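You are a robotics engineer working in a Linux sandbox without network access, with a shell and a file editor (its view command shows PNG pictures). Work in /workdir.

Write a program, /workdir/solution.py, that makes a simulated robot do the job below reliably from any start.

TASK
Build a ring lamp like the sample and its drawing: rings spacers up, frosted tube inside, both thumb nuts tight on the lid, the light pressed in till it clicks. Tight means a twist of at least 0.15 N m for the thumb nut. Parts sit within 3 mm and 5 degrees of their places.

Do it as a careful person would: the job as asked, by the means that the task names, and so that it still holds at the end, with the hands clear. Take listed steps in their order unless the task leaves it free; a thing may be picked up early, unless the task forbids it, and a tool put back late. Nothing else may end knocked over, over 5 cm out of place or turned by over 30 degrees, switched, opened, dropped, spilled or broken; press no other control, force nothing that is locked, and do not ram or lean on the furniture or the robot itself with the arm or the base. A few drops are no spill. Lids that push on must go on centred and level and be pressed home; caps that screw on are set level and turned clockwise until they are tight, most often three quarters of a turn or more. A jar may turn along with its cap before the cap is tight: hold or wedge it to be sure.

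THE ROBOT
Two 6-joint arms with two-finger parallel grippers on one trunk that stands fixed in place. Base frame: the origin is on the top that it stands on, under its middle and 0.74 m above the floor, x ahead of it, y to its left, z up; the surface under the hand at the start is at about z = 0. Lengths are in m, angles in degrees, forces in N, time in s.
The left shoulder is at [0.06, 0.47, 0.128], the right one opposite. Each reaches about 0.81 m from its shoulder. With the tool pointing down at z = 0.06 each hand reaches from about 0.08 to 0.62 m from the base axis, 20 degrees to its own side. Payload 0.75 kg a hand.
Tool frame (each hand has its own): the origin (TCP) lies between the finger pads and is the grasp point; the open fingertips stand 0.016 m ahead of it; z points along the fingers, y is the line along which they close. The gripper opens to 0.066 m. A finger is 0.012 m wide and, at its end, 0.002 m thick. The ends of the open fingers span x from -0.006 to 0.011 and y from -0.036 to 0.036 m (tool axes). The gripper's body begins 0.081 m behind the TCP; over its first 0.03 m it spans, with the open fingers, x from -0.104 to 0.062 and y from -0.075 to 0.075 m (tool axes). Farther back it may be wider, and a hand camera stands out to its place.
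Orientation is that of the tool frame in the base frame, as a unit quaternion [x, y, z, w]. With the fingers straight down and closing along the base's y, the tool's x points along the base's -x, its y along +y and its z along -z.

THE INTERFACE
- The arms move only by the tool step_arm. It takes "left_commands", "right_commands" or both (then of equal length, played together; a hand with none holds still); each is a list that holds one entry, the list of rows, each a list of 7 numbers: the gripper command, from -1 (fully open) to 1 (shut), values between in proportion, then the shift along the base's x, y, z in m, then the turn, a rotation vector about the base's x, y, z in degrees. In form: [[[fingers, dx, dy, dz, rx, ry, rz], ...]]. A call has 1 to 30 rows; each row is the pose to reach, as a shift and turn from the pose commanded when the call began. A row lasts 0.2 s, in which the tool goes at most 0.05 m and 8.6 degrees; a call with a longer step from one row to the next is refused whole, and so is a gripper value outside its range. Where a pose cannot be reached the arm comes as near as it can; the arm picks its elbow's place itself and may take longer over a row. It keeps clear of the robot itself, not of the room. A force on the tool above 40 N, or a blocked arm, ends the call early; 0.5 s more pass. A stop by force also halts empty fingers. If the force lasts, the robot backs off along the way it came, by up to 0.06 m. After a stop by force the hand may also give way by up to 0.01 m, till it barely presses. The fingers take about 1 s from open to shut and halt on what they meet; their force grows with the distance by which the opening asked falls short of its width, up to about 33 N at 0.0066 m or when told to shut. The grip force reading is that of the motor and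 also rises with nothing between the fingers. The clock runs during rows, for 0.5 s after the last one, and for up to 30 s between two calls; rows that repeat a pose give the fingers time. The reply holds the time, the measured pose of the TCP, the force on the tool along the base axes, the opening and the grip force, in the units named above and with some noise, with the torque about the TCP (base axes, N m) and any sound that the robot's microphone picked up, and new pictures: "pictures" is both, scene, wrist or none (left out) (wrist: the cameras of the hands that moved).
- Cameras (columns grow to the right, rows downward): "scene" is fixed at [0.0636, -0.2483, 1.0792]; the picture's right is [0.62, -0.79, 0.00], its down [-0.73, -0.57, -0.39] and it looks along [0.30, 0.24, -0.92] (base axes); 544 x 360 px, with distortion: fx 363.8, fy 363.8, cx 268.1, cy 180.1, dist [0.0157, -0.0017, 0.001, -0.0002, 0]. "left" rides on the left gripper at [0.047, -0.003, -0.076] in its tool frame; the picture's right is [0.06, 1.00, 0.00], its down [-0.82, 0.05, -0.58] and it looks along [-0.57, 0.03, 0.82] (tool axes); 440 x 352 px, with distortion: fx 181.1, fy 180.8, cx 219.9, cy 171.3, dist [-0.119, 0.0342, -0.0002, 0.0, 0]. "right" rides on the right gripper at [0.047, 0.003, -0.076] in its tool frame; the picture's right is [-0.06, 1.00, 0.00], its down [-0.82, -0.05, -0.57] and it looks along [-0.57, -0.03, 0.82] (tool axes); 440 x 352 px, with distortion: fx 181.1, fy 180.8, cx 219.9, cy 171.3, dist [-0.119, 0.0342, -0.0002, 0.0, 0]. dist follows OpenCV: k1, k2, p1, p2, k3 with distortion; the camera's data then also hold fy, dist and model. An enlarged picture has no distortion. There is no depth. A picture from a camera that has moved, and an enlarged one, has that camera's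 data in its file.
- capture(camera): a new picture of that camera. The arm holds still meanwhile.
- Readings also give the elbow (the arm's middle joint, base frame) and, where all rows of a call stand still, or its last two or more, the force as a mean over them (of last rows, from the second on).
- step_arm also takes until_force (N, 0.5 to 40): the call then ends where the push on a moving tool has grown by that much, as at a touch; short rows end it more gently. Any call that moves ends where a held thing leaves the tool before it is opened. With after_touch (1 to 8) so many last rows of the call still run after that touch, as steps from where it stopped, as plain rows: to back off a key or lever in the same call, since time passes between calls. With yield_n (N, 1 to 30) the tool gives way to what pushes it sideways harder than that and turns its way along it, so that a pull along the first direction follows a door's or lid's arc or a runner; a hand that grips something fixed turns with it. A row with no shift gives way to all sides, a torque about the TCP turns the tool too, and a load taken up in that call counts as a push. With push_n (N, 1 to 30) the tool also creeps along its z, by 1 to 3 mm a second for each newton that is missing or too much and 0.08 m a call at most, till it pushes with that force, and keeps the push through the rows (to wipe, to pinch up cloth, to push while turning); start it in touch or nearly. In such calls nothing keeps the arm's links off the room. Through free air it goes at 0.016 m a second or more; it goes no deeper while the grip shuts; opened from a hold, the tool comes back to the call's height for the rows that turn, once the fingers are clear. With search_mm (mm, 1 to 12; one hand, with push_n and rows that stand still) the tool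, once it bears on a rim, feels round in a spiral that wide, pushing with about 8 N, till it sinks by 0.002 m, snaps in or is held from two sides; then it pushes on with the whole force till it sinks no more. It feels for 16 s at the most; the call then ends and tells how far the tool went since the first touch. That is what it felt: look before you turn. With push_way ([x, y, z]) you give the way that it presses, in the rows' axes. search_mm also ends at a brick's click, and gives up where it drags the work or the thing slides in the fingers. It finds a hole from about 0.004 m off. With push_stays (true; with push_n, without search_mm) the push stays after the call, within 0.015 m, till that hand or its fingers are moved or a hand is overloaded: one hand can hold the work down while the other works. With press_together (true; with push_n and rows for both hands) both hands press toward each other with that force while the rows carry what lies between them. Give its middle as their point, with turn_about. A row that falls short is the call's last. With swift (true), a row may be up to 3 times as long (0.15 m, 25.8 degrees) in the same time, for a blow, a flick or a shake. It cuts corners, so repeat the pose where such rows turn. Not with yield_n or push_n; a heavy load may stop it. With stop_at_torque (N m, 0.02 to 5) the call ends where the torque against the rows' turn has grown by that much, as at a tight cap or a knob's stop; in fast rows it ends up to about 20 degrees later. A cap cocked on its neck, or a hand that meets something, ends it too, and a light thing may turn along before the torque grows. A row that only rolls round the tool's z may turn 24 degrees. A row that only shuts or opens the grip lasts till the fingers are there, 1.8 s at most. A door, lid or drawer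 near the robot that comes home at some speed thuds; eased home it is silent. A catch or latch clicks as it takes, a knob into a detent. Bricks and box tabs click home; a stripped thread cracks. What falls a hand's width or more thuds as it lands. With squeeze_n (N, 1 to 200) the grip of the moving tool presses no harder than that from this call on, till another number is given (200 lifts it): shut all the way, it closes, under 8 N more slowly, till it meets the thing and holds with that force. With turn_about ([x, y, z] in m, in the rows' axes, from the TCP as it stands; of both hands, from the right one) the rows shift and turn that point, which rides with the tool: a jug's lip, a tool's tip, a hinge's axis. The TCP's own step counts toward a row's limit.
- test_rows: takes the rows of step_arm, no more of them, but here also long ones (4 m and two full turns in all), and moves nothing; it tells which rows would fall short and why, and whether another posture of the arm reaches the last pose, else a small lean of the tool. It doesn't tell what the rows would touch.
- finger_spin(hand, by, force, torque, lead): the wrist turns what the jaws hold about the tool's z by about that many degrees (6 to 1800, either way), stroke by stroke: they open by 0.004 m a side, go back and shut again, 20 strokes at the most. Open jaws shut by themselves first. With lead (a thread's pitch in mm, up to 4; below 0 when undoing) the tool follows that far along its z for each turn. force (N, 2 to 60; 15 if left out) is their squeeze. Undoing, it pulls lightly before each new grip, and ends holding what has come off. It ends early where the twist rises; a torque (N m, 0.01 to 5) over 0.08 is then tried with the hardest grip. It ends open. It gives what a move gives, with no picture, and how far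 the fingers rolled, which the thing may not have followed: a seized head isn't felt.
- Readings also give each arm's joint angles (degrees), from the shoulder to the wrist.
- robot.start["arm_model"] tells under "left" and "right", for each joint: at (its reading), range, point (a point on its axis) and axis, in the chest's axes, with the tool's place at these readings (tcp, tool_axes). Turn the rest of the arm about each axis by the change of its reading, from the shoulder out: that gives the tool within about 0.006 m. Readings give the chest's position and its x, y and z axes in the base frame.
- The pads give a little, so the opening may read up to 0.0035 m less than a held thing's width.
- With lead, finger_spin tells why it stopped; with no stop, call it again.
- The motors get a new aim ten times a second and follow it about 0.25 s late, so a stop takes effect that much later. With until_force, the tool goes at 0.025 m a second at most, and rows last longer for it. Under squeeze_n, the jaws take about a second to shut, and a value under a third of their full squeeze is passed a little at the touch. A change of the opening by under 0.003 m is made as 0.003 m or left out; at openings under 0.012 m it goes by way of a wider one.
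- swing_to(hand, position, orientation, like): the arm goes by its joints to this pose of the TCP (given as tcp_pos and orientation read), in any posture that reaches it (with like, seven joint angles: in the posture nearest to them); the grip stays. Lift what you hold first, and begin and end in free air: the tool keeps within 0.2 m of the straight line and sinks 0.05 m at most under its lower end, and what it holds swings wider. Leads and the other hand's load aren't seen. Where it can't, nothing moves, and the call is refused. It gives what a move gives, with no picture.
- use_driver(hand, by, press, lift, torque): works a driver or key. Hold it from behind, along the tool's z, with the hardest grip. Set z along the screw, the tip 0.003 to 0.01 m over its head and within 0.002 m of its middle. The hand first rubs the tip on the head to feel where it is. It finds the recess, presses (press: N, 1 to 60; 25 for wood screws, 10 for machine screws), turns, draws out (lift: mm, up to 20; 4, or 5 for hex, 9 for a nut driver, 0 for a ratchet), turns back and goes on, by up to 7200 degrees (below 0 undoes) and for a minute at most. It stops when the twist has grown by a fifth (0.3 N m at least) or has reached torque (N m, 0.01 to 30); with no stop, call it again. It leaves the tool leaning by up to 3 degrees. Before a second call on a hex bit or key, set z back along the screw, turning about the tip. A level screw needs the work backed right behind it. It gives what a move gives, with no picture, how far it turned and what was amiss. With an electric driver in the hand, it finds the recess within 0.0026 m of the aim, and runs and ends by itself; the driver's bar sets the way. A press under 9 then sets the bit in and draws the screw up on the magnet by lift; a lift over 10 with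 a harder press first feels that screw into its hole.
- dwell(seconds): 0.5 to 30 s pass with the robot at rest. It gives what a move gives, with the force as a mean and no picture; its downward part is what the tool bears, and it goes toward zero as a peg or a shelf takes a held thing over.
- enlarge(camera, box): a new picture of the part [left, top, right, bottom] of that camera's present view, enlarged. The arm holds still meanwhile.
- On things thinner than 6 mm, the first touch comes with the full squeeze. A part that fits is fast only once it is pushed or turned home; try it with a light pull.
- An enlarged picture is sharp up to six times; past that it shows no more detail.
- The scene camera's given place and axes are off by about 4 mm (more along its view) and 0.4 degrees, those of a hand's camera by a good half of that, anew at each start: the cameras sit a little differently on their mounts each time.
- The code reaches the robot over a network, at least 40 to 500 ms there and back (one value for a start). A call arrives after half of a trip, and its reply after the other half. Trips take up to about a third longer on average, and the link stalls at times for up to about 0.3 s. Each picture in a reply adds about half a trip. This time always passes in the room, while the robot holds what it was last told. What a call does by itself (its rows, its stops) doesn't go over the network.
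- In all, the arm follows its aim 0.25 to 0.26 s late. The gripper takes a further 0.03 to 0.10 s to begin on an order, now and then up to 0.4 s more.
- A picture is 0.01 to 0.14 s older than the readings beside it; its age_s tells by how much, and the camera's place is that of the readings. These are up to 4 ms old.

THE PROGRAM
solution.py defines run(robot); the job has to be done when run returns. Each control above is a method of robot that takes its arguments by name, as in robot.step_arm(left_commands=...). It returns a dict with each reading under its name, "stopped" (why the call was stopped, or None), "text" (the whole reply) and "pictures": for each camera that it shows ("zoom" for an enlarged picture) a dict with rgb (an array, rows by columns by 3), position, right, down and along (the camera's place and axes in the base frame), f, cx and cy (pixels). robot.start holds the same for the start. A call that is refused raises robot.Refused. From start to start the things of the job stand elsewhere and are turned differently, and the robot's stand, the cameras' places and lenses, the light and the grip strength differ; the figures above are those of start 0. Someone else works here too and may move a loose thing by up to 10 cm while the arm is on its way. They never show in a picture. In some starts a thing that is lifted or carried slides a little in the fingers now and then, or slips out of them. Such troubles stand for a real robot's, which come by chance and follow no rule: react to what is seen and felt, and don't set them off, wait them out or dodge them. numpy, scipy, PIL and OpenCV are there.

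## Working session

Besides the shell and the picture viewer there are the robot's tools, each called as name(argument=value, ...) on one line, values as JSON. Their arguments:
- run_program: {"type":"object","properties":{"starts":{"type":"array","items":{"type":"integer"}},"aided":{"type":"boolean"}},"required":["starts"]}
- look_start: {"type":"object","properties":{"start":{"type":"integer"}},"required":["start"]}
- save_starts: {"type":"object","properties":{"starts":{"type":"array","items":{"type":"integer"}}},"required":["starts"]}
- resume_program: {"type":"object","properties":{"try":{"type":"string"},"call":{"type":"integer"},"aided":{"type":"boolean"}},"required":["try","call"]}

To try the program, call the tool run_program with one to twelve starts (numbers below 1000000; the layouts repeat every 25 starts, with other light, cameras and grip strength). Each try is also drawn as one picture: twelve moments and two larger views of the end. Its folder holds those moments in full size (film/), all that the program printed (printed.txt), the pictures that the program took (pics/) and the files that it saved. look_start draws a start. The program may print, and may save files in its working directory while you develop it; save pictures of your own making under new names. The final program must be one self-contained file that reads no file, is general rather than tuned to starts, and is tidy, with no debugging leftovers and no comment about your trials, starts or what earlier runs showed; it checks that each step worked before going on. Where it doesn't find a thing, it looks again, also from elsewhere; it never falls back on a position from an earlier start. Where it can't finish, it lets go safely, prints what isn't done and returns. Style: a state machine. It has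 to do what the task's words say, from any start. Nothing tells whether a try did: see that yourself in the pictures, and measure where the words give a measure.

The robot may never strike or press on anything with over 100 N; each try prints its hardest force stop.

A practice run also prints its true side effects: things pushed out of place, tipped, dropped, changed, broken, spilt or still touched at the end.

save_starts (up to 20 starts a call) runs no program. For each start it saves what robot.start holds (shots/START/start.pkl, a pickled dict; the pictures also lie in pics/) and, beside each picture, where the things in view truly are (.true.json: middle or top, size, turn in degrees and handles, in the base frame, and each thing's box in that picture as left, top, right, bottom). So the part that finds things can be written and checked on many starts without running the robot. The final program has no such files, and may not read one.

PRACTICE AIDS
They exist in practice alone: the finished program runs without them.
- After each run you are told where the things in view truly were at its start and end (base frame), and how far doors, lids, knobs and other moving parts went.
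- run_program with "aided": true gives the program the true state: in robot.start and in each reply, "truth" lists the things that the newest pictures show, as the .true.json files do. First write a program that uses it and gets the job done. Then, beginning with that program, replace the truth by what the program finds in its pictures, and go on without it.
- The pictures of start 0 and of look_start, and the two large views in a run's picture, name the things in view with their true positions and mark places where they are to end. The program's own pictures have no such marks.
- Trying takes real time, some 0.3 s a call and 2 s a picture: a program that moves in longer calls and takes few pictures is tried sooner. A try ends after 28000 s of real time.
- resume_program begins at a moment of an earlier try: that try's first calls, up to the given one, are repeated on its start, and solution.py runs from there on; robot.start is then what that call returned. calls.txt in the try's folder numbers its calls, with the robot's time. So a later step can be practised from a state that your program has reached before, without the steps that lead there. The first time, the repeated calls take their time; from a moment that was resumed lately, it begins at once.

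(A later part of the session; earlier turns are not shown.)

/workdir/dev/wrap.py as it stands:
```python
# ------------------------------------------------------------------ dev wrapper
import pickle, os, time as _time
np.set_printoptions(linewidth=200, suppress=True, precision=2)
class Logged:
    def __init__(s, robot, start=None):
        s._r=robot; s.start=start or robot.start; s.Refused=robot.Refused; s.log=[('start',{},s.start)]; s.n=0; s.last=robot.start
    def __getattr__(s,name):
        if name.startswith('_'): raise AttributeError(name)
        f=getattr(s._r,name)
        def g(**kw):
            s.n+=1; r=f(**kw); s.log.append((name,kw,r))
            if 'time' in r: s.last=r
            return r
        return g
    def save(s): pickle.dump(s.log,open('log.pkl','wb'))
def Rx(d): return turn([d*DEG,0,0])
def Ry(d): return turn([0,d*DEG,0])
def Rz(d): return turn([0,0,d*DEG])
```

```bash
cd /workdir; ls; cat mk.sh; wc -l src/*.py dev/*.py; cat src/p1_base.py
```

```text
__pycache__
dev
mk.sh
out
pics
runs
shots
solution.py
src
start0
#!/bin/bash
# usage: mk.sh exp.py...  -> solution.py with dev wrapper
cd /workdir; cat src/p*.py dev/wrap.py "$@" > solution.py; python -m py_compile solution.py
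   204 src/p1_base.py
   493 src/p2_vision.py
   159 src/p3_arm.py
   337 src/p4_plan.py
   527 src/p5_job.py
     9 dev/a2.py
    11 dev/a3.py
    24 dev/a4.py
    13 dev/a5.py
    13 dev/a6.py
    11 dev/a7.py
    30 dev/a8.py
    55 dev/ba.py
    13 dev/col.py
    66 dev/common.py
    20 dev/cov.py
    10 dev/crop.py
    33 dev/d1.py
    14 dev/d2.py
    15 dev/d3.py
    43 dev/design.py
    19 dev/e1.py
    25 dev/e10.py
    32 dev/e2.py
    14 dev/e3.py
    16 dev/e4.py
    28 dev/e5.py
    15 dev/e6.py
    19 dev/e7.py
    23 dev/e8.py
    30 dev/e9.py
    26 dev/fit1.py
    39 dev/fit2.py
    28 dev/fit3.py
    15 dev/fm.py
    10 dev/fric.py
     9 dev/l1.py
    12 dev/layouts.py
    17 dev/lib.py
    17 dev/m1.py
    23 dev/m2.py
    11 dev/m3.py
    15 dev/m4.py
    12 dev/mont.py
    12 dev/moved.py
    24 dev/n1.py
     1 dev/r.py
    14 dev/slips.py
    10 dev/survey.py
    24 dev/t1.py
     9 dev/t2.py
    19 dev/tb.py
     9 dev/tc.py
    15 dev/tc2.py
    28 dev/tp.py
    14 dev/tp2.py
    11 dev/u1.py
    52 dev/u10.py
    10 dev/u2.py
    13 dev/u3.py
    16 dev/u4.py
    13 dev/u5.py
    27 dev/u6.py
    21 dev/u7.py
    25 dev/u8.py
    43 dev/u9.py
    17 dev/v1.py
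    23 dev/v2.py
    25 dev/v3.py
    13 dev/v4.py
     6 dev/v5.py
    15 dev/v6.py
    79 dev/vis0.py
     6 dev/w1.py
    16 dev/w2.py
    15 dev/w3.py
     6 dev/w4.py
    13 dev/w5.py
    11 dev/w6.py
     6 dev/w7.py
    18 dev/wrap.py
    66 dev/x1.py
    39 dev/x2.py
  3339 total
"""Builds the ring lamp: eight rings, the tube, the lid, two thumb nuts and the light.

The hands lie degrees away from where their motors read them, so the program
first learns each arm's errors from the rings on the mat. After that every
part is found, picked up, measured in the hand and set in place by sight.
Lengths are in metres; angles are in radians unless a name says otherwise.
"""
import itertools
from dataclasses import dataclass

import cv2
import numpy as np
from scipy import ndimage
from scipy.linalg import block_diag
from scipy.spatial import ConvexHull, cKDTree
from scipy.spatial.transform import Rotation

# The parts.
RING_RADIUS = {"small": 0.04685, "medium": 0.05382, "large": 0.0608, "widest": 0.0678}
PLATE_RADIUS = {**RING_RADIUS, "lid": 0.04685}
RING_ORDER = ["small", "medium", "large", "widest", "widest", "large", "medium", "small"]
RING_BORE, LID_BORE = 0.02585, 0.01375
PLATE_THICKNESS, RING_PITCH = 0.009, 0.014
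HOLE_RADIUS, ROD_RADIUS, ROD_OFFSET = 0.0033, 0.003, 0.036
BASE_RADIUS, BASE_TOP, ROD_LENGTH = 0.05585, 0.026, 0.130
TUBE_RADIUS, TUBE_BORE, TUBE_LENGTH = 0.0239, 0.0215, 0.110
NUT_RADIUS, NUT_HEIGHT = 0.0118, 0.016
LIGHT_RADIUS, LIGHT_SPOT, LIGHT_HEAD, LIGHT_HEIGHT = 0.018, 0.007, 0.020, 0.036
RADIUS = {**PLATE_RADIUS, "base": BASE_RADIUS, "tube": TUBE_RADIUS, "nut": NUT_RADIUS, "light": LIGHT_RADIUS}
HEIGHT = {**dict.fromkeys(PLATE_RADIUS, PLATE_THICKNESS),
          "base": BASE_TOP, "tube": TUBE_LENGTH, "nut": NUT_HEIGHT, "light": LIGHT_HEIGHT}

# The robot.
HANDS = ("left", "right")
JOINTS = [0, 1, 3, 4, 5, 6]
FULL_OPENING, FINGERTIP, PAD_MIDDLE, WRIST = 0.066, 0.016, 0.0025, 0.2
UP = np.array([0.0, 0.0, 1.0])
DOWN = np.diag([-1.0, 1.0, -1.0])
DEG = np.pi / 180


# ------------------------------------------------------------------ geometry

def turn(vector):
    return cv2.Rodrigues(np.asarray(vector, float))[0]


def turn_vector(matrix):
    return Rotation.from_matrix(matrix).as_rotvec()


def cross(a, b):
    return a[..., [1, 2, 0]] * b[..., [2, 0, 1]] - a[..., [2, 0, 1]] * b[..., [1, 2, 0]]


def unit(vectors):
    return vectors / (np.linalg.norm(vectors, axis=-1, keepdims=True) + 1e-12)


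def heading(angle):
    return np.array([np.cos(angle), np.sin(angle), 0.0])


class Pose:
    """A place and a set of axes."""

    def __init__(self, p=(0, 0, 0), R=None):
        self.p = np.array(p, float)
        self.R = np.eye(3) if R is None else R

    def __matmul__(self, other):
        return Pose(self.p + self.R @ other.p, self.R @ other.R)

    def inverse(self):
        return Pose(-self.R.T @ self.p, self.R.T)

    def place(self, points):
        return np.asarray(points) @ self.R.T + self.p

    def shifted(self, shift):
        return Pose(self.p + shift, self.R)

    def nudged(self, twist):
        return Pose(self.p + twist[:3], turn(twist[3:6]) @ self.R)

    def twist_to(self, other):
        return np.r_[other.p - self.p, turn_vector(other.R @ self.R.T)]

    @property
    def yaw(self):
        return np.arctan2(self.R[1, 0], self.R[0, 0])

    @property
    def tilt(self):
        return np.arccos(np.clip(abs(self.R[2, 2]), 0, 1))


def level(x, y, z, yaw=0.0):
    return Pose((x, y, z), turn(yaw * UP))


def apart(a, b):
    """The level distance between two points."""
    return np.hypot(a[0] - b[0], a[1] - b[1])


# ---------------------------------------------------------------- kinematics

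class Chain:
    """One arm's kinematics: as its motors read it, and as it really stands."""

    OFFSET, GAIN, FLEX = slice(0, 6), slice(6, 12), slice(12, 18)
    FOOT, MOUNT, BLOOM = slice(18, 24), slice(24, 30), 30
    SPREAD = np.r_[np.array([2, 1, 1, 4, 2, 4]) * DEG, np.full(6, 0.002),
                   np.array([0.01, 0.03, 0.12, 0.3, 0.3, 0.3]) * DEG,
                   0.005, 0.005, 0.002, 0.5 * DEG, 0.5 * DEG, 0.01 * DEG,
                   np.full(3, 0.0025), np.full(3, 0.3 * DEG), 0.5]
    MARGINS = np.array([(3, -3), (3, -3), (20, -3), (3, -3), (3, -3), (3, -3)]) * DEG
    LINK_MASS = np.array([0.8, 0.32, 0.41, 0.115, 0.6])

    def __init__(self, start, hand):
        model, chest = start["arm_model"][hand], np.array(start["chest position"])
        self.home = np.array(model["at"])[JOINTS] * DEG
        self.limits = np.array(model["range"])[JOINTS] * DEG
        self.points = np.array(model["point"])[JOINTS] + chest
        self.axes = unit(np.array(model["axis"])[JOINTS])
        self.tool = Pose(model["tcp"] + chest,
                         Rotation.from_matrix(np.transpose(model["tool_axes"])).as_matrix())
        picture = start["pictures"][hand]
        axes = Rotation.from_matrix(np.transpose([picture["right"], picture["down"], picture["along"]]))
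        self.mount = read_pose(start, hand).inverse() @ Pose(picture["position"], axes.as_matrix())
        self.shoulder = self.points[1]
        self.errors = np.zeros(len(self.SPREAD))

    def frames(self, q):
        """The tool's pose, and a point on each joint's axis with its direction."""
        R, t = np.eye(3), np.zeros(3)
        points, axes = np.empty((6, 3)), np.empty((6, 3))
        for i in range(6):
            points[i], axes[i] = R @ self.points[i] + t, R @ self.axes[i]
            R = R @ turn(self.axes[i] * (q[i] - self.home[i]))
            t = points[i] - R @ self.points[i]
        return Pose(t, R) @ self.tool, points, axes

    def nominal(self, q):
        return self.frames(q)[0]

    def jacobian(self, q):
        tool, points, axes = self.frames(q)
        return np.vstack([cross(axes, tool.p - points).T, axes.T])

    def load(self, q):
        """The torque of the arm's own weight on each joint."""
        tool, at, axes = self.frames(q)
        centres = np.array([0.3 * at[1] + 0.7 * at[2], 0.65 * at[2] + 0.35 * at[4],
                            0.18 * at[2] + 0.82 * at[4], tool.place((0, 0, -0.154)),
                            tool.place((-0.022, 0, -0.105))])
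        levers = cross(centres[None] - at[:, None], -9.81 * UP)
        carried = np.triu(np.ones((6, 6)))[:, 1:] * self.LINK_MASS
        return np.einsum("jk,jkd,jd->j", carried, levers, axes)

    def actual(self, q, errors=None, load=None):
        e = self.errors if errors is None else errors
        load = self.load(q) if load is None else load
        tool = self.nominal(q + e[self.OFFSET] + e[self.GAIN] * (q - self.home) + e[self.FLEX] * load)
        return Pose(self.shoulder).nudged(e[self.FOOT]) @ tool.shifted(-self.shoulder)

    def lens(self, errors=None):
        """The hand camera's real pose on the tool."""
        return self.mount.nudged((self.errors if errors is None else errors)[self.MOUNT])

    def solve(self, target, seed, forward=None, bounded=True):
        """Joint angles that bring the tool to the target or near it, and how far off it stays."""
        forward = forward or self.actual
        weight = np.array([1, 1, 1, 0.2, 0.2, 0.2])
        low, high = (self.limits + bounded * self.MARGINS).T
        q = np.array(seed, float)
        for _ in range(25):
            miss = forward(q).twist_to(target) * weight
            if np.linalg.norm(miss) < 1e-5:
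                break
            J = self.jacobian(q) * weight[:, None]
            step = np.linalg.solve(J.T @ J + 1e-6 * np.eye(6), J.T @ miss)
            q = np.clip(q + step * min(1, 0.5 / np.abs(step).max()), low, high)
        return q, np.linalg.norm(miss)

    def first_guess(self, target):
        """Rough elbow-up joint angles for a pose of the tool."""
        wrist = target.place((0, 0, -WRIST)) - self.shoulder
        q = np.array([self.axes[0][2] * np.arctan2(wrist[1], wrist[0]), 0, 1.4, 0, 1.6, 0])
        tool, _, axes = self.frames(q)
        q[5] = np.arctan2(axes[5] @ cross(tool.R[:, 1], target.R[:, 1]), tool.R[:, 1] @ target.R[:, 1])
        return q

    def joints_for(self, target):
        """The elbow-up joint angles for a target, or None where it is out of reach."""
        if not 0.2 < np.linalg.norm(target.place((0, 0, -WRIST)) - self.shoulder) < 0.61:
            return None
        q, miss = self.solve(target, self.first_guess(target))
        return q if miss < 1e-4 else None


def read_pose(reply, hand):
    return Pose(reply[f"{hand}_tcp_pos"], Rotation.from_quat(reply[f"{hand}_orientation"]).as_matrix())
```

```bash
cd /workdir; cat src/p2_vision.py
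```

```text
# ------------------------------------------------------------------ pictures

MAT_COLOUR = np.array([0.835, 1.0, 0.78])


def loft(*sections):
    """The corners of a convex body, from sections given as (z, x span, y span)."""
    return np.array([(x, y, z) for z, xs, ys in sections for x in xs for y in ys])


FINGER_PARTS = [loft((0.0175, (-0.007, 0.007), (-0.001, 0.003)), (-0.06, (-0.022, 0.0235), (0.001, 0.026))),
                loft((-0.045, (-0.02, 0.026), (0.018, 0.045)), (-0.07, (-0.02, 0.026), (0.001, 0.045)))]


def white_balance(rgb):
    """Gains for the three colours that give the mat its usual hue."""
    pixels = cv2.blur(rgb, (3, 3)).reshape(-1, 3).astype(float)
    mat = pixels[(pixels[:, 1] > pixels[:, 0] + 5) & (pixels[:, 1] > np.maximum(pixels[:, 2], 45))]
    if len(mat) < 2000:
        return np.ones(3)
    return MAT_COLOUR / np.median(mat / mat[:, 1:2], axis=0)


def ramp(values, low, high):
    return np.clip((values - low) / (high - low), 0, 1)


class View:
    """A picture with its lens, the pose it was taken from and what its colours suggest."""

    def __init__(self, picture, pose, gains):
        self.pose = pose
        self.focal = np.array([picture["f"], picture.get("fy", picture["f"])])
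        self.centre = np.array([picture["cx"], picture["cy"]]) - 0.5
        self.distortion = np.array(picture.get("dist", np.zeros(5)), float)
        self.rgb = (picture["rgb"] * gains).astype(np.float32)
        self.size = np.array(self.rgb.shape[1::-1])
        self.clear = np.ones(self.rgb.shape[:2], np.float32)
        self.bloom = 0.0
        self.layers = {}

    def layer(self, name):
        if name not in self.layers:
            r, g, b = cv2.split(cv2.GaussianBlur(self.rgb, (0, 0), 0.6))
            warm, blue = np.log((r + 4) / (g + 4)), np.log((b + 4) / (g + 4))
            green = ramp(-warm, 0.04, 0.11) * ramp(-blue, 0.04, 0.11) * ramp(blue, -0.6, -0.45)
            glow = r - 0.4 * g - 0.4 * b
            self.layers[name] = {
                "glow": lambda: glow,
                "colour": lambda: np.array([r, g, b]),
                "blue": lambda: b,
                "dark": lambda: -g,
                "rim": lambda: ramp(b / np.maximum(cv2.morphologyEx(b, cv2.MORPH_OPEN, np.ones((7, 7))), 8), 1.05, 1.2)
                * ramp(blue, -0.33, -0.23) * (1 - green),
                "wood": lambda: ramp(warm - blue, 0.3, 0.45) * ramp(warm, -0.04, 0.03) * ramp(r, 45, 65) * ramp(
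                    glow / np.maximum(cv2.dilate(glow, np.ones((5, 5))), 1), 0.35, 0.6),
                "mat": lambda: green,
                "brass": lambda: ramp(warm, -0.06, 0.0) * ramp(r, 50, 70) * np.maximum(
                    ramp(-blue, 0.4, 0.6), ramp(r, 215, 240)),
                "grey": lambda: (1 - green) * ramp(blue, -0.3, -0.2),
                "spot": lambda: ramp(r / np.maximum(cv2.morphologyEx(r, cv2.MORPH_OPEN, self.probe()), 8), 1.2, 1.45),
            }[name]().astype(np.float32)
        return self.layers[name]

    def probe(self):
        """A patch somewhat wider than the pale spot on the light."""
        width = int(np.clip(0.02 * self.focal[0] / max(self.pose.p[2] - LIGHT_HEIGHT, 0.05), 5, 60)) | 1
        return np.ones((width, width), np.uint8)

    def project(self, points, pose=None):
        pose = pose or self.pose
        local = (np.asarray(points) - pose.p) @ pose.R
        flat = local[..., :2] / np.maximum(local[..., 2:], 0.2 * np.linalg.norm(local, axis=-1, keepdims=True))
        r2 = (flat ** 2).sum(-1, keepdims=True)
        k1, k2, p1, p2, k3 = self.distortion
        skew = 2 * flat.prod(-1, keepdims=True) * (p1, p2) + (r2 + 2 * flat ** 2) * (p2, p1)
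        return (flat * (1 + r2 * (k1 + r2 * (k2 + r2 * k3))) + skew) * self.focal + self.centre

    def rays(self, pixels):
        matrix = np.array([[self.focal[0], 0, self.centre[0]], [0, self.focal[1], self.centre[1]], [0, 0, 1]])
        flat = cv2.undistortPoints(np.asarray(pixels, float).reshape(-1, 1, 2), matrix, self.distortion)[:, 0]
        return np.c_[flat, np.ones(len(flat))]

    def sample(self, image, pixels):
        return ndimage.map_coordinates(image, np.moveaxis(pixels[..., ::-1], -1, 0), order=1)

    def shows(self, point):
        """Whether a point lies in the clear part of the picture and is seen from well above."""
        return unit(self.pose.p - point)[2] > 0.5 and self.sample(self.clear, self.project([point]))[0] > 0.5

    def coarseness(self, point):
        """A measure of how much of a level surface one pixel covers at a point."""
        return self.pose.p[2] / unit(self.pose.p - point)[2] ** 2

    def hide(self, points):
        """Leave out the part of the picture that a convex thing covers."""
        hull = cv2.convexHull(np.clip(self.project(points), -9999, 9999).astype(np.int32))
        cv2.fillConvexPoly(self.clear, hull, 0.0)

    def hide_fingers(self, tool, opening):
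        for part, side in itertools.product(FINGER_PARTS, (-1, 1)):
            self.hide(tool.place((part + (0, opening / 2, 0)) * (1, side, 1)))

    def trace(self, outline, pose, reach):
        """Find the picture's edges within so many pixels of an outline."""
        found = [self.trace_curve(curve, pose, layer, reach) for layer, curve in outline.items()]
        return Edges(*map(np.concatenate, zip(*found)))

    def trace_curve(self, curve, pose, layer, reach):
        """Seek across a curve for where the layer falls off outward, or the colour changes in any way."""
        points, outward, along = pose.place(curve[0]), curve[1] @ pose.R.T, curve[2] @ pose.R.T
        pixels = self.project(points)
        normals = unit((self.project(points + 1e-4 * along) - pixels)[:, ::-1] * (1, -1))
        normals *= np.sign(((self.project(points + 1e-4 * outward) - pixels) * normals).sum(1))[:, None]
        steps = np.arange(-np.ceil(reach) - 1.5, np.ceil(reach) + 1.6, 0.5)
        lines = pixels[:, None] + normals[:, None] * steps[:, None]
        profile = np.array([self.sample(plane, lines) for plane in self.layer(layer).reshape(-1, *self.clear.shape)])
        drop, steps = profile[..., :-4] - profile[..., 4:], steps[2:-2]
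        drop = np.linalg.norm(drop, axis=0) if layer == "colour" else drop[0]
        best = 1 + np.argmax((drop * np.exp(-0.3 * (steps / reach) ** 2))[:, 1:-1], axis=1)
        before, peak, after = (drop[np.arange(len(best)), best + k] for k in (-1, 0, 1))
        offsets = steps[best] + 0.25 * np.clip((after - before) / np.maximum(2 * peak - before - after, 1e-6), -2, 2)
        seen = self.sample(self.clear, lines).min(axis=1) > 0.9
        found = seen & (peak > 9) & (peak >= np.maximum(before, after))
        return curve[0][found], (pixels + normals * offsets[:, None])[found], normals[found], seen


@dataclass
class Edges:
    """Points of an outline, and the picture's edges that were found for them."""
    points: np.ndarray
    pixels: np.ndarray
    normals: np.ndarray
    seen: np.ndarray

    def misses(self, view, pose, camera=None):
        return ((view.project(pose.place(self.points), camera) - self.pixels) * self.normals).sum(1)


# ------------------------------------------------------------------ outlines
# An outline names, for each layer of a picture, the curves that show in it.

def circle(radius, count, centre=(0, 0, 0), hole=False):
    """A curve: points, the way out of the material at each, and the edge's direction."""
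    angles = np.arange(count) * 2 * np.pi / count
    out = np.c_[np.cos(angles), np.sin(angles), np.zeros(count)]
    return np.array([centre + radius * out, -out if hole else out, cross(UP, out)])


def joined(*curves):
    return np.concatenate(curves, axis=1)


def moved(curve, shift):
    return np.array([curve[0] + shift, curve[1], curve[2]])


def bore_of(kind):
    return LID_BORE if kind == "lid" else RING_BORE


def plate_outline(kind, holes=False):
    """The upper face of a ring or the lid. Its rod holes lie on the x axis."""
    curves = [circle(PLATE_RADIUS[kind], 72), circle(bore_of(kind), 48, hole=True)]
    if holes:
        curves += [circle(HOLE_RADIUS, 16, (side * ROD_OFFSET, 0, 0), hole=True) for side in (-1, 1)]
    return {"glow": joined(*curves)}


def rod_sides(camera, floor=0.0, inner=-1.0, outer=BASE_RADIUS, rods=(-1, 1)):
    """The rods' sides, as far as a camera sees them against the plate at the height floor above the base."""
    heights = np.arange(floor + 0.003, ROD_LENGTH - 0.001, 0.0015)
    curves = [np.zeros((3, 0, 3))]
    for rod, side in itertools.product(rods, (-1, 1)):
        axis = heights[:, None] * UP + (rod * ROD_OFFSET, 0, 0)
        across = side * unit(cross(UP, axis - camera))
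        points = axis + 1.1 * ROD_RADIUS * across
        behind = camera + (points - camera) * (camera[2] - floor) / np.maximum(camera[2] - points[:, 2:], 1e-3)
        radius = np.hypot(behind[:, 0], behind[:, 1])
        backed = (radius > inner + 0.004) & (radius < outer - 0.004)
        curves.append(np.array([points, -across, 0 * points + UP])[:, backed])
    return joined(*curves)


def base_outline(camera):
    return {"glow": joined(circle(BASE_RADIUS, 72), rod_sides(camera))}


def drum_border(camera, radius, height, count=48, foot=True):
    """What a camera sees of the border of a cylinder whose top lies at the origin."""
    rim = circle(radius, count)
    far = ((camera - rim[0]) * rim[1]).sum(1) < 0
    if far.all():
        return rim
    depths = np.linspace(0.1, 0.9, int(height / min(0.003, radius / 2)))[:, None] * height * UP
    spread = np.arccos(radius / np.hypot(*camera[:2]))
    outs = [heading(np.arctan2(camera[1], camera[0]) + side * spread) for side in (-1, 1)]
    return joined(rim[:, far], moved(rim[:, ~far & foot], -height * UP),
                  *[[radius * out - depths, 0 * depths + out, 0 * depths + UP] for out in outs])


def tube_outline(camera):
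    return {"blue": joined(drum_border(camera, TUBE_RADIUS, TUBE_LENGTH), TUBE_END)}


def light_outline(camera):
    head = moved(drum_border(camera + 0.001 * UP, LIGHT_RADIUS, LIGHT_HEAD - 0.001), -0.001 * UP)
    return {"dark": joined(head, circle(LIGHT_SPOT, 32, hole=True))}


TUBE_END = circle(TUBE_BORE, 48, hole=True)
NUT_FACE = joined(circle(NUT_RADIUS, 48), circle(ROD_RADIUS, 24, hole=True))
OUTLINES = {**{kind: plate_outline(kind, holes=True) for kind in PLATE_RADIUS},
            "base": base_outline, "tube": tube_outline, "nut": {"colour": NUT_FACE}, "light": light_outline}


def jacobian_of(function, count, step=1e-6):
    base = function(np.zeros(count))
    return base, np.transpose([(function(step * e) - base) / step for e in np.eye(count)])


@dataclass
class Fit:
    pose: Pose
    share: float
    count: int


def fit_pose(views, outline, pose, spread, reach=0.004):
    """Move a pose until its outline lies on the pictures' edges.

    spread tells how far it may go along and about the base axes; reach, how far
    from the outline the first edges are sought. The outline may be a function of
    the camera's place in the thing's own axes. Each of several views may be a little off by itself.
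    """
    start, slack = pose, np.zeros((len(views), 3))
    spread = np.r_[spread, 0.3, np.full(slack.size, 0.001 if len(views) > 1 else 1e-6)]
    for narrowing in (1, 0.6, 0.3, 0.15, 0.05, 0.05):
        traced = []
        for view, shift in zip(views, slack):
            width = max(2.0, narrowing * reach * view.focal[0] / np.linalg.norm(view.pose.p - pose.p))
            shape = outline(pose.inverse().place(view.pose.p)) if callable(outline) else outline
            traced.append((view, shift, view.trace(shape, pose.shifted(shift), width), width))
        scale = np.array([0.25 * width for _, _, edges, width in traced for _ in edges.points])
        if len(scale) < 8:
            return Fit(pose, 0.0, 0)
        misses, J = jacobian_of(lambda x: np.concatenate(
            [e.misses(v, pose.nudged(x).shifted(shift)) + v.bloom + x[6] for v, shift, e, _ in traced]), 7)
        J = np.c_[J, block_diag(*np.split(J[:, :3], np.cumsum([len(e.points) for _, _, e, _ in traced])[:-1]))]
        moved, step = np.r_[start.twist_to(pose), 0, slack.ravel()], np.zeros(len(spread))
        for _ in range(5):
            weights = 1 / (1 + ((misses + J @ step) / scale) ** 2) ** 2 / scale ** 2
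            step = -np.linalg.solve((J.T * weights) @ J + np.diag(spread ** -2),
                                    (J.T * weights) @ misses + moved / spread ** 2)
        pose, slack = pose.nudged(step), slack + step[7:].reshape(-1, 3)
    good = int((np.abs(misses + J @ step) < 0.8).sum())
    return Fit(pose, good / max(1, sum(e.seen.sum() for _, _, e, _ in traced)), good)


def seek(views, outline, pose, spread, radius):
    """Like fit_pose, for a thing that may lie this far off: it starts from places all round, the nearest first."""
    best = Fit(pose, 0.0, 0)
    for k in range(int((radius / 0.002) ** 2) + 1):
        fit = fit_pose(views, outline, pose.shifted(0.002 * np.sqrt(k) * heading(2.4 * k)), spread)
        best = max(best, fit, key=lambda f: f.count)
        if best.share > 0.65:
            break
    return best


FLAT = np.array([0.02, 0.02, 1e-6, 1e-6, 1e-6, 1e-6])
FLAT_TURNING = np.array([0.02, 0.02, 1e-6, 1e-6, 1e-6, 0.2])
UPRIGHT = np.array([0.02, 0.02, 0.02, 1e-6, 1e-6, 1e-6])
FREE = np.array([0.02, 0.02, 0.02, 0.2, 0.2, 0.2])


def hole_yaw(views, pose):
    """The turn of a plate about its own axis that puts its rod holes on two dark spots."""
    angles = np.arange(-90, 90) * DEG
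    ring = np.stack([ROD_OFFSET * np.c_[np.cos(angles + a), np.sin(angles + a), 0 * angles] for a in (0, np.pi)])
    spot, around = circle(0.55 * HOLE_RADIUS, 8)[0], circle(1.7 * HOLE_RADIUS, 12)[0]
    total, weight = np.zeros((2, 180)), np.full((2, 180), 1e-6)
    for view in views:
        inner, outer = (view.project(pose.place(ring[:, :, None] + s)) for s in (spot, around))
        seen = view.sample(view.clear, outer).min(-1) > 0.9
        face = np.percentile(view.sample(view.layer("glow"), outer), 25, axis=-1)
        total += seen * (1 - np.percentile(view.sample(view.layer("glow"), inner), 80, axis=-1)
                         / np.maximum(face, 20)) * (face > 20)
        weight += seen
    score = ndimage.gaussian_filter1d((total / weight).sum(0), 1.5, mode="wrap")
    return angles[np.argmax(score)]


def rod_yaw(views, pose):
    """The turn of the base that puts its rods on two dark lines."""
    def darkness(angle):
        turned, drops = pose @ level(0, 0, 0, angle), []
        for view in views:
            points, inward, _ = rod_sides(turned.inverse().place(view.pose.p))
            beside, on = (view.project(turned.place(points + k * ROD_RADIUS * inward)) for k in (-0.8, 1))
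            drops.append((view.sample(view.layer("glow"), beside) - view.sample(view.layer("glow"), on))
                         * (view.sample(view.clear, on) > 0.9))
        return np.concatenate(drops).sum()

    return max(np.arange(0, 180, 2) * DEG, key=darkness)


# ----------------------------------------------------------------- detection

CELL = 0.002
AREA = (0.04, 0.70, -0.66, 0.68)


def plate_zones(kind, top=PLATE_THICKNESS):
    inner, outer = bore_of(kind), PLATE_RADIUS[kind]
    return [("wood", False, top, 0, inner - 0.004), ("wood", True, top, inner + 0.002, inner + 0.008),
            ("wood", True, top, outer - 0.006, outer - 0.002), ("wood", False, top, outer + 0.002, outer + 0.006)]


# Each kind is a set of bands round its middle: (layer, expected there, height, inner radius, outer radius).
# The first band lies on the thing's top.
PATTERNS = {kind: plate_zones(kind) for kind in PLATE_RADIUS}
PATTERNS["base"] = [("wood", True, BASE_TOP, 0, 0.022), ("wood", True, BASE_TOP, 0.044, 0.053),
                    ("wood", False, BASE_TOP, 0.059, 0.065)]
PATTERNS["nut"] = [("brass", True, NUT_HEIGHT, 0.005, 0.0095), ("brass", False, NUT_HEIGHT, 0.016, 0.021),
                   ("mat", True, NUT_HEIGHT, 0.022, 0.03)]
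PATTERNS["light"] = [("grey", True, LIGHT_HEIGHT, 0, 0.015), ("spot", True, LIGHT_HEIGHT, 0, 0.004),
                     ("spot", False, LIGHT_HEIGHT, 0.01, 0.014), ("mat", True, LIGHT_HEIGHT, 0.026, 0.036)]
PATTERNS["tube"] = [("rim", True, TUBE_LENGTH, 0.0217, 0.0237), ("rim", False, TUBE_LENGTH, 0, 0.017),
                    ("grey", True, 0.09, 0, 0.018), ("grey", True, 0.03, 0, 0.018)]


def band(inner, outer):
    half = int(outer / CELL) + 1
    radius = np.hypot(*np.mgrid[-half:half + 1, -half:half + 1]) * CELL
    kernel = ((radius >= inner) & (radius <= outer)).astype(np.float32)
    return kernel / kernel.sum()


def top_view(views, layer, height, area):
    """A layer of the pictures laid on a level plane, and how well each cell was seen."""
    x, y = np.meshgrid(np.arange(area[0], area[1], CELL), np.arange(area[2], area[3], CELL), indexing="ij")
    cells = np.stack([x, y, np.full_like(x, height)], -1)
    total, weight = np.zeros(x.shape, np.float32), np.zeros(x.shape, np.float32)
    for view in views:
        pixels = view.project(cells).astype(np.float32)
        steep = unit(view.pose.p - cells)[..., 2]
        seen = cv2.remap(view.clear, pixels, None, cv2.INTER_LINEAR) * ramp(steep, 0.5, 1.0) ** 2
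        total += seen * cv2.remap(view.layer(layer), pixels, None, cv2.INTER_LINEAR)
        weight += seen
    return total / np.maximum(weight, 1e-6), (weight > 0.003).astype(np.float32)


def detect(views, kinds, area=AREA, least=0.6):
    """The things of these kinds in the pictures, best first, as (score, kind, pose of the top)."""
    maps, found = {}, []
    for kind in kinds:
        scores = []
        for layer, expected, height, inner, outer in PATTERNS[kind]:
            if (layer, height) not in maps:
                maps[layer, height] = top_view(views, layer, height, area)
            image, seen = maps[layer, height]
            cover = cv2.filter2D(seen, -1, band(inner, outer), borderType=cv2.BORDER_CONSTANT)
            mean = cv2.filter2D(image * seen, -1, band(inner, outer), borderType=cv2.BORDER_CONSTANT)
            mean /= np.maximum(cover, 1e-3)
            scores.append((mean if expected else 1 - mean) * (cover > 0.55))
        score = 0.7 * np.min(scores, axis=0) + 0.3 * np.mean(scores, axis=0)
        for i, j in np.argwhere((score > least) & (score == ndimage.maximum_filter(score, 9))):
            top = level(area[0] + i * CELL, area[2] + j * CELL, PATTERNS[kind][0][2])
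            found.append((float(score[i, j]), kind, top))
    kept = []
    for candidate in sorted(found, key=lambda c: -c[0]):
        if all(apart(candidate[2].p, other[2].p) > 0.022 for other in kept):
            kept.append(candidate)
    return kept


def around(point, radius):
    return point[0] - radius, point[0] + radius, point[1] - radius, point[1] + radius


# --------------------------------------------------------------- calibration

def levelled(view):
    """The camera's pose, tipped so that the rings' bores come out round and of the right size."""
    mask = (view.layer("wood") > 0.5).astype(np.uint8)
    contours, family = cv2.findContours(mask, cv2.RETR_CCOMP, cv2.CHAIN_APPROX_NONE)
    bores = [c[:, 0] for c, f in zip(contours, family[0] if contours else []) if f[3] >= 0 and len(c) > 40]
    bores = [view.rays(c[::len(c) // 20]) for c in bores if view.sample(view.clear, c).min() > 0.9]

    def score(pose):
        total = 0.0
        for rays in bores:
            rays = rays @ pose.R.T
            if unit(rays)[:, 2].max() > -0.4:
                continue
            points = rays[:, :2] / rays[:, 2:] * (PLATE_THICKNESS - pose.p[2])
            middle = np.linalg.lstsq(np.c_[2 * points, np.ones(len(points))], (points ** 2).sum(1), rcond=None)[0]
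            misfit = np.mean((np.linalg.norm(points - middle[:2], axis=1) - RING_BORE - 0.0005) ** 2)
            total += 1 / (1 + misfit / 0.0012 ** 2)
        return total

    best = view.pose
    for step, span in ((3 * DEG, 4), (DEG, 2), (0.3 * DEG, 2)):
        tips = itertools.product(np.arange(-span, span + 1) * step, repeat=2)
        best = max((best.nudged(np.array([0, 0, 0, a, b, 0])) for a, b in tips), key=score)
    return best


@dataclass
class Sighting:
    """A calibration picture: whose it is, the joint readings, and the edges of each landmark in it."""
    chain: Chain
    q: np.ndarray
    view: View
    edges: dict


def adjust(chains, sightings, landmarks, tolerance):
    """One step of fitting the arms' errors and the landmarks' places to all edges at once."""
    size = len(Chain.SPREAD)
    spread = np.r_[np.tile(Chain.SPREAD, len(chains)), np.full(2 * len(landmarks), 0.1)]
    H = np.diag(spread ** -2)
    g = np.r_[np.concatenate([c.errors for c in chains]), np.zeros(2 * len(landmarks))] / spread ** 2
    slack = np.diag(np.repeat([0.0002, 0.03 * DEG], 3) ** -2)
    for s in sightings:
        chain, load = s.chain, s.chain.load(s.q)
        camera = chain.actual(s.q) @ chain.lens()
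        _, motion = jacobian_of(lambda e: camera.twist_to(
            chain.actual(s.q, chain.errors + e, load) @ chain.lens(chain.errors + e)), size)
        first = size * chains.index(chain)
        local_H, local_g = np.zeros((len(g) + 6,) * 2), np.zeros(len(g) + 6)
        for index, edges in s.edges.items():
            misses, J = jacobian_of(lambda x: edges.misses(s.view, landmarks[index][1], camera.nudged(x)), 6)
            misses = misses + chain.errors[Chain.BLOOM]
            rows = np.zeros((len(misses), len(local_g)))
            rows[:, first:first + size], rows[:, first + Chain.BLOOM], rows[:, -6:] = J @ motion, 1, J
            column = size * len(chains) + 2 * index
            rows[:, column:column + 2] = -J[:, :2]
            weights = 1 / (1 + (misses / tolerance) ** 2) ** 2 / tolerance ** 2
            local_H += (rows.T * weights) @ rows
            local_g += (rows.T * weights) @ misses
        give = local_H[:-6, -6:] @ np.linalg.inv(local_H[-6:, -6:] + slack)
        H += local_H[:-6, :-6] - give @ local_H[-6:, :-6]
        g += local_g[:-6] - give @ local_g[-6:]
    step = -np.linalg.solve(H * np.outer(spread, spread), g * spread) * spread
    for k, chain in enumerate(chains):
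        chain.errors = chain.errors + step[k * size:(k + 1) * size]
    for index, (_, pose) in enumerate(landmarks):
        pose.p[:2] += step[size * len(chains) + 2 * index:][:2]
    for s in sightings:
        s.view.pose, s.view.bloom = s.chain.actual(s.q) @ s.chain.lens(), s.chain.errors[Chain.BLOOM]


def calibrate(chains, sightings):
    """Learn the arms' errors from pictures of the rings. Returns the share of edges that then fit."""
    bore = {"glow": circle(RING_BORE, 48, hole=True)}
    for rough in (True, False):
        landmarks = []
        for s in sightings:
            s.edges = {}
            if rough:
                s.view.pose = levelled(s.view)
            for _, kind, pose in detect([s.view], RING_RADIUS, around(s.view.pose.p, 0.4), 0.75):
                outline = bore if rough else plate_outline(kind)
                fit = fit_pose([s.view], outline, pose, FLAT)
                near = [i for i, (k, p) in enumerate(landmarks)
                        if apart(p.p, fit.pose.p) < (0.08 if k == kind else 0.045)]
                if fit.count > 20:
                    landmarks += [] if near else [(kind, fit.pose)]
                    s.edges[near[0] if near else len(landmarks) - 1] = s.view.trace(outline, fit.pose, 3)
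        for tolerance in (40, 20, 10, 5, 3, 2, 1):
            adjust(chains, sightings, landmarks, tolerance)
    return refine(chains, sightings)


def refine(chains, sightings):
    """Improve a rough calibration with all rings in all pictures."""
    landmarks = [(kind, pose) for _, kind, pose in detect([s.view for s in sightings], PLATE_RADIUS, least=0.75)]
    for reach, tolerance in ((4, 1.5), (3, 0.7), (2, 0.4), (2, 0.4)):
        for s in sightings:
            s.edges = {i: s.view.trace(plate_outline(kind), pose, reach)
                       for i, (kind, pose) in enumerate(landmarks) if unit(s.view.pose.p - pose.p)[2] > 0.55}
            s.edges = {i: e for i, e in s.edges.items() if len(e.points) > 30}
        adjust(chains, sightings, landmarks, tolerance)
    shares = []
    for chain in chains:
        misses = [e.misses(s.view, landmarks[i][1]) + s.view.bloom
                  for s in sightings if s.chain is chain for i, e in s.edges.items()]
        shares.append(np.mean(np.abs(np.concatenate(misses)) < 0.5) if len(misses) > 8 else 0.0)
    return min(shares)
```

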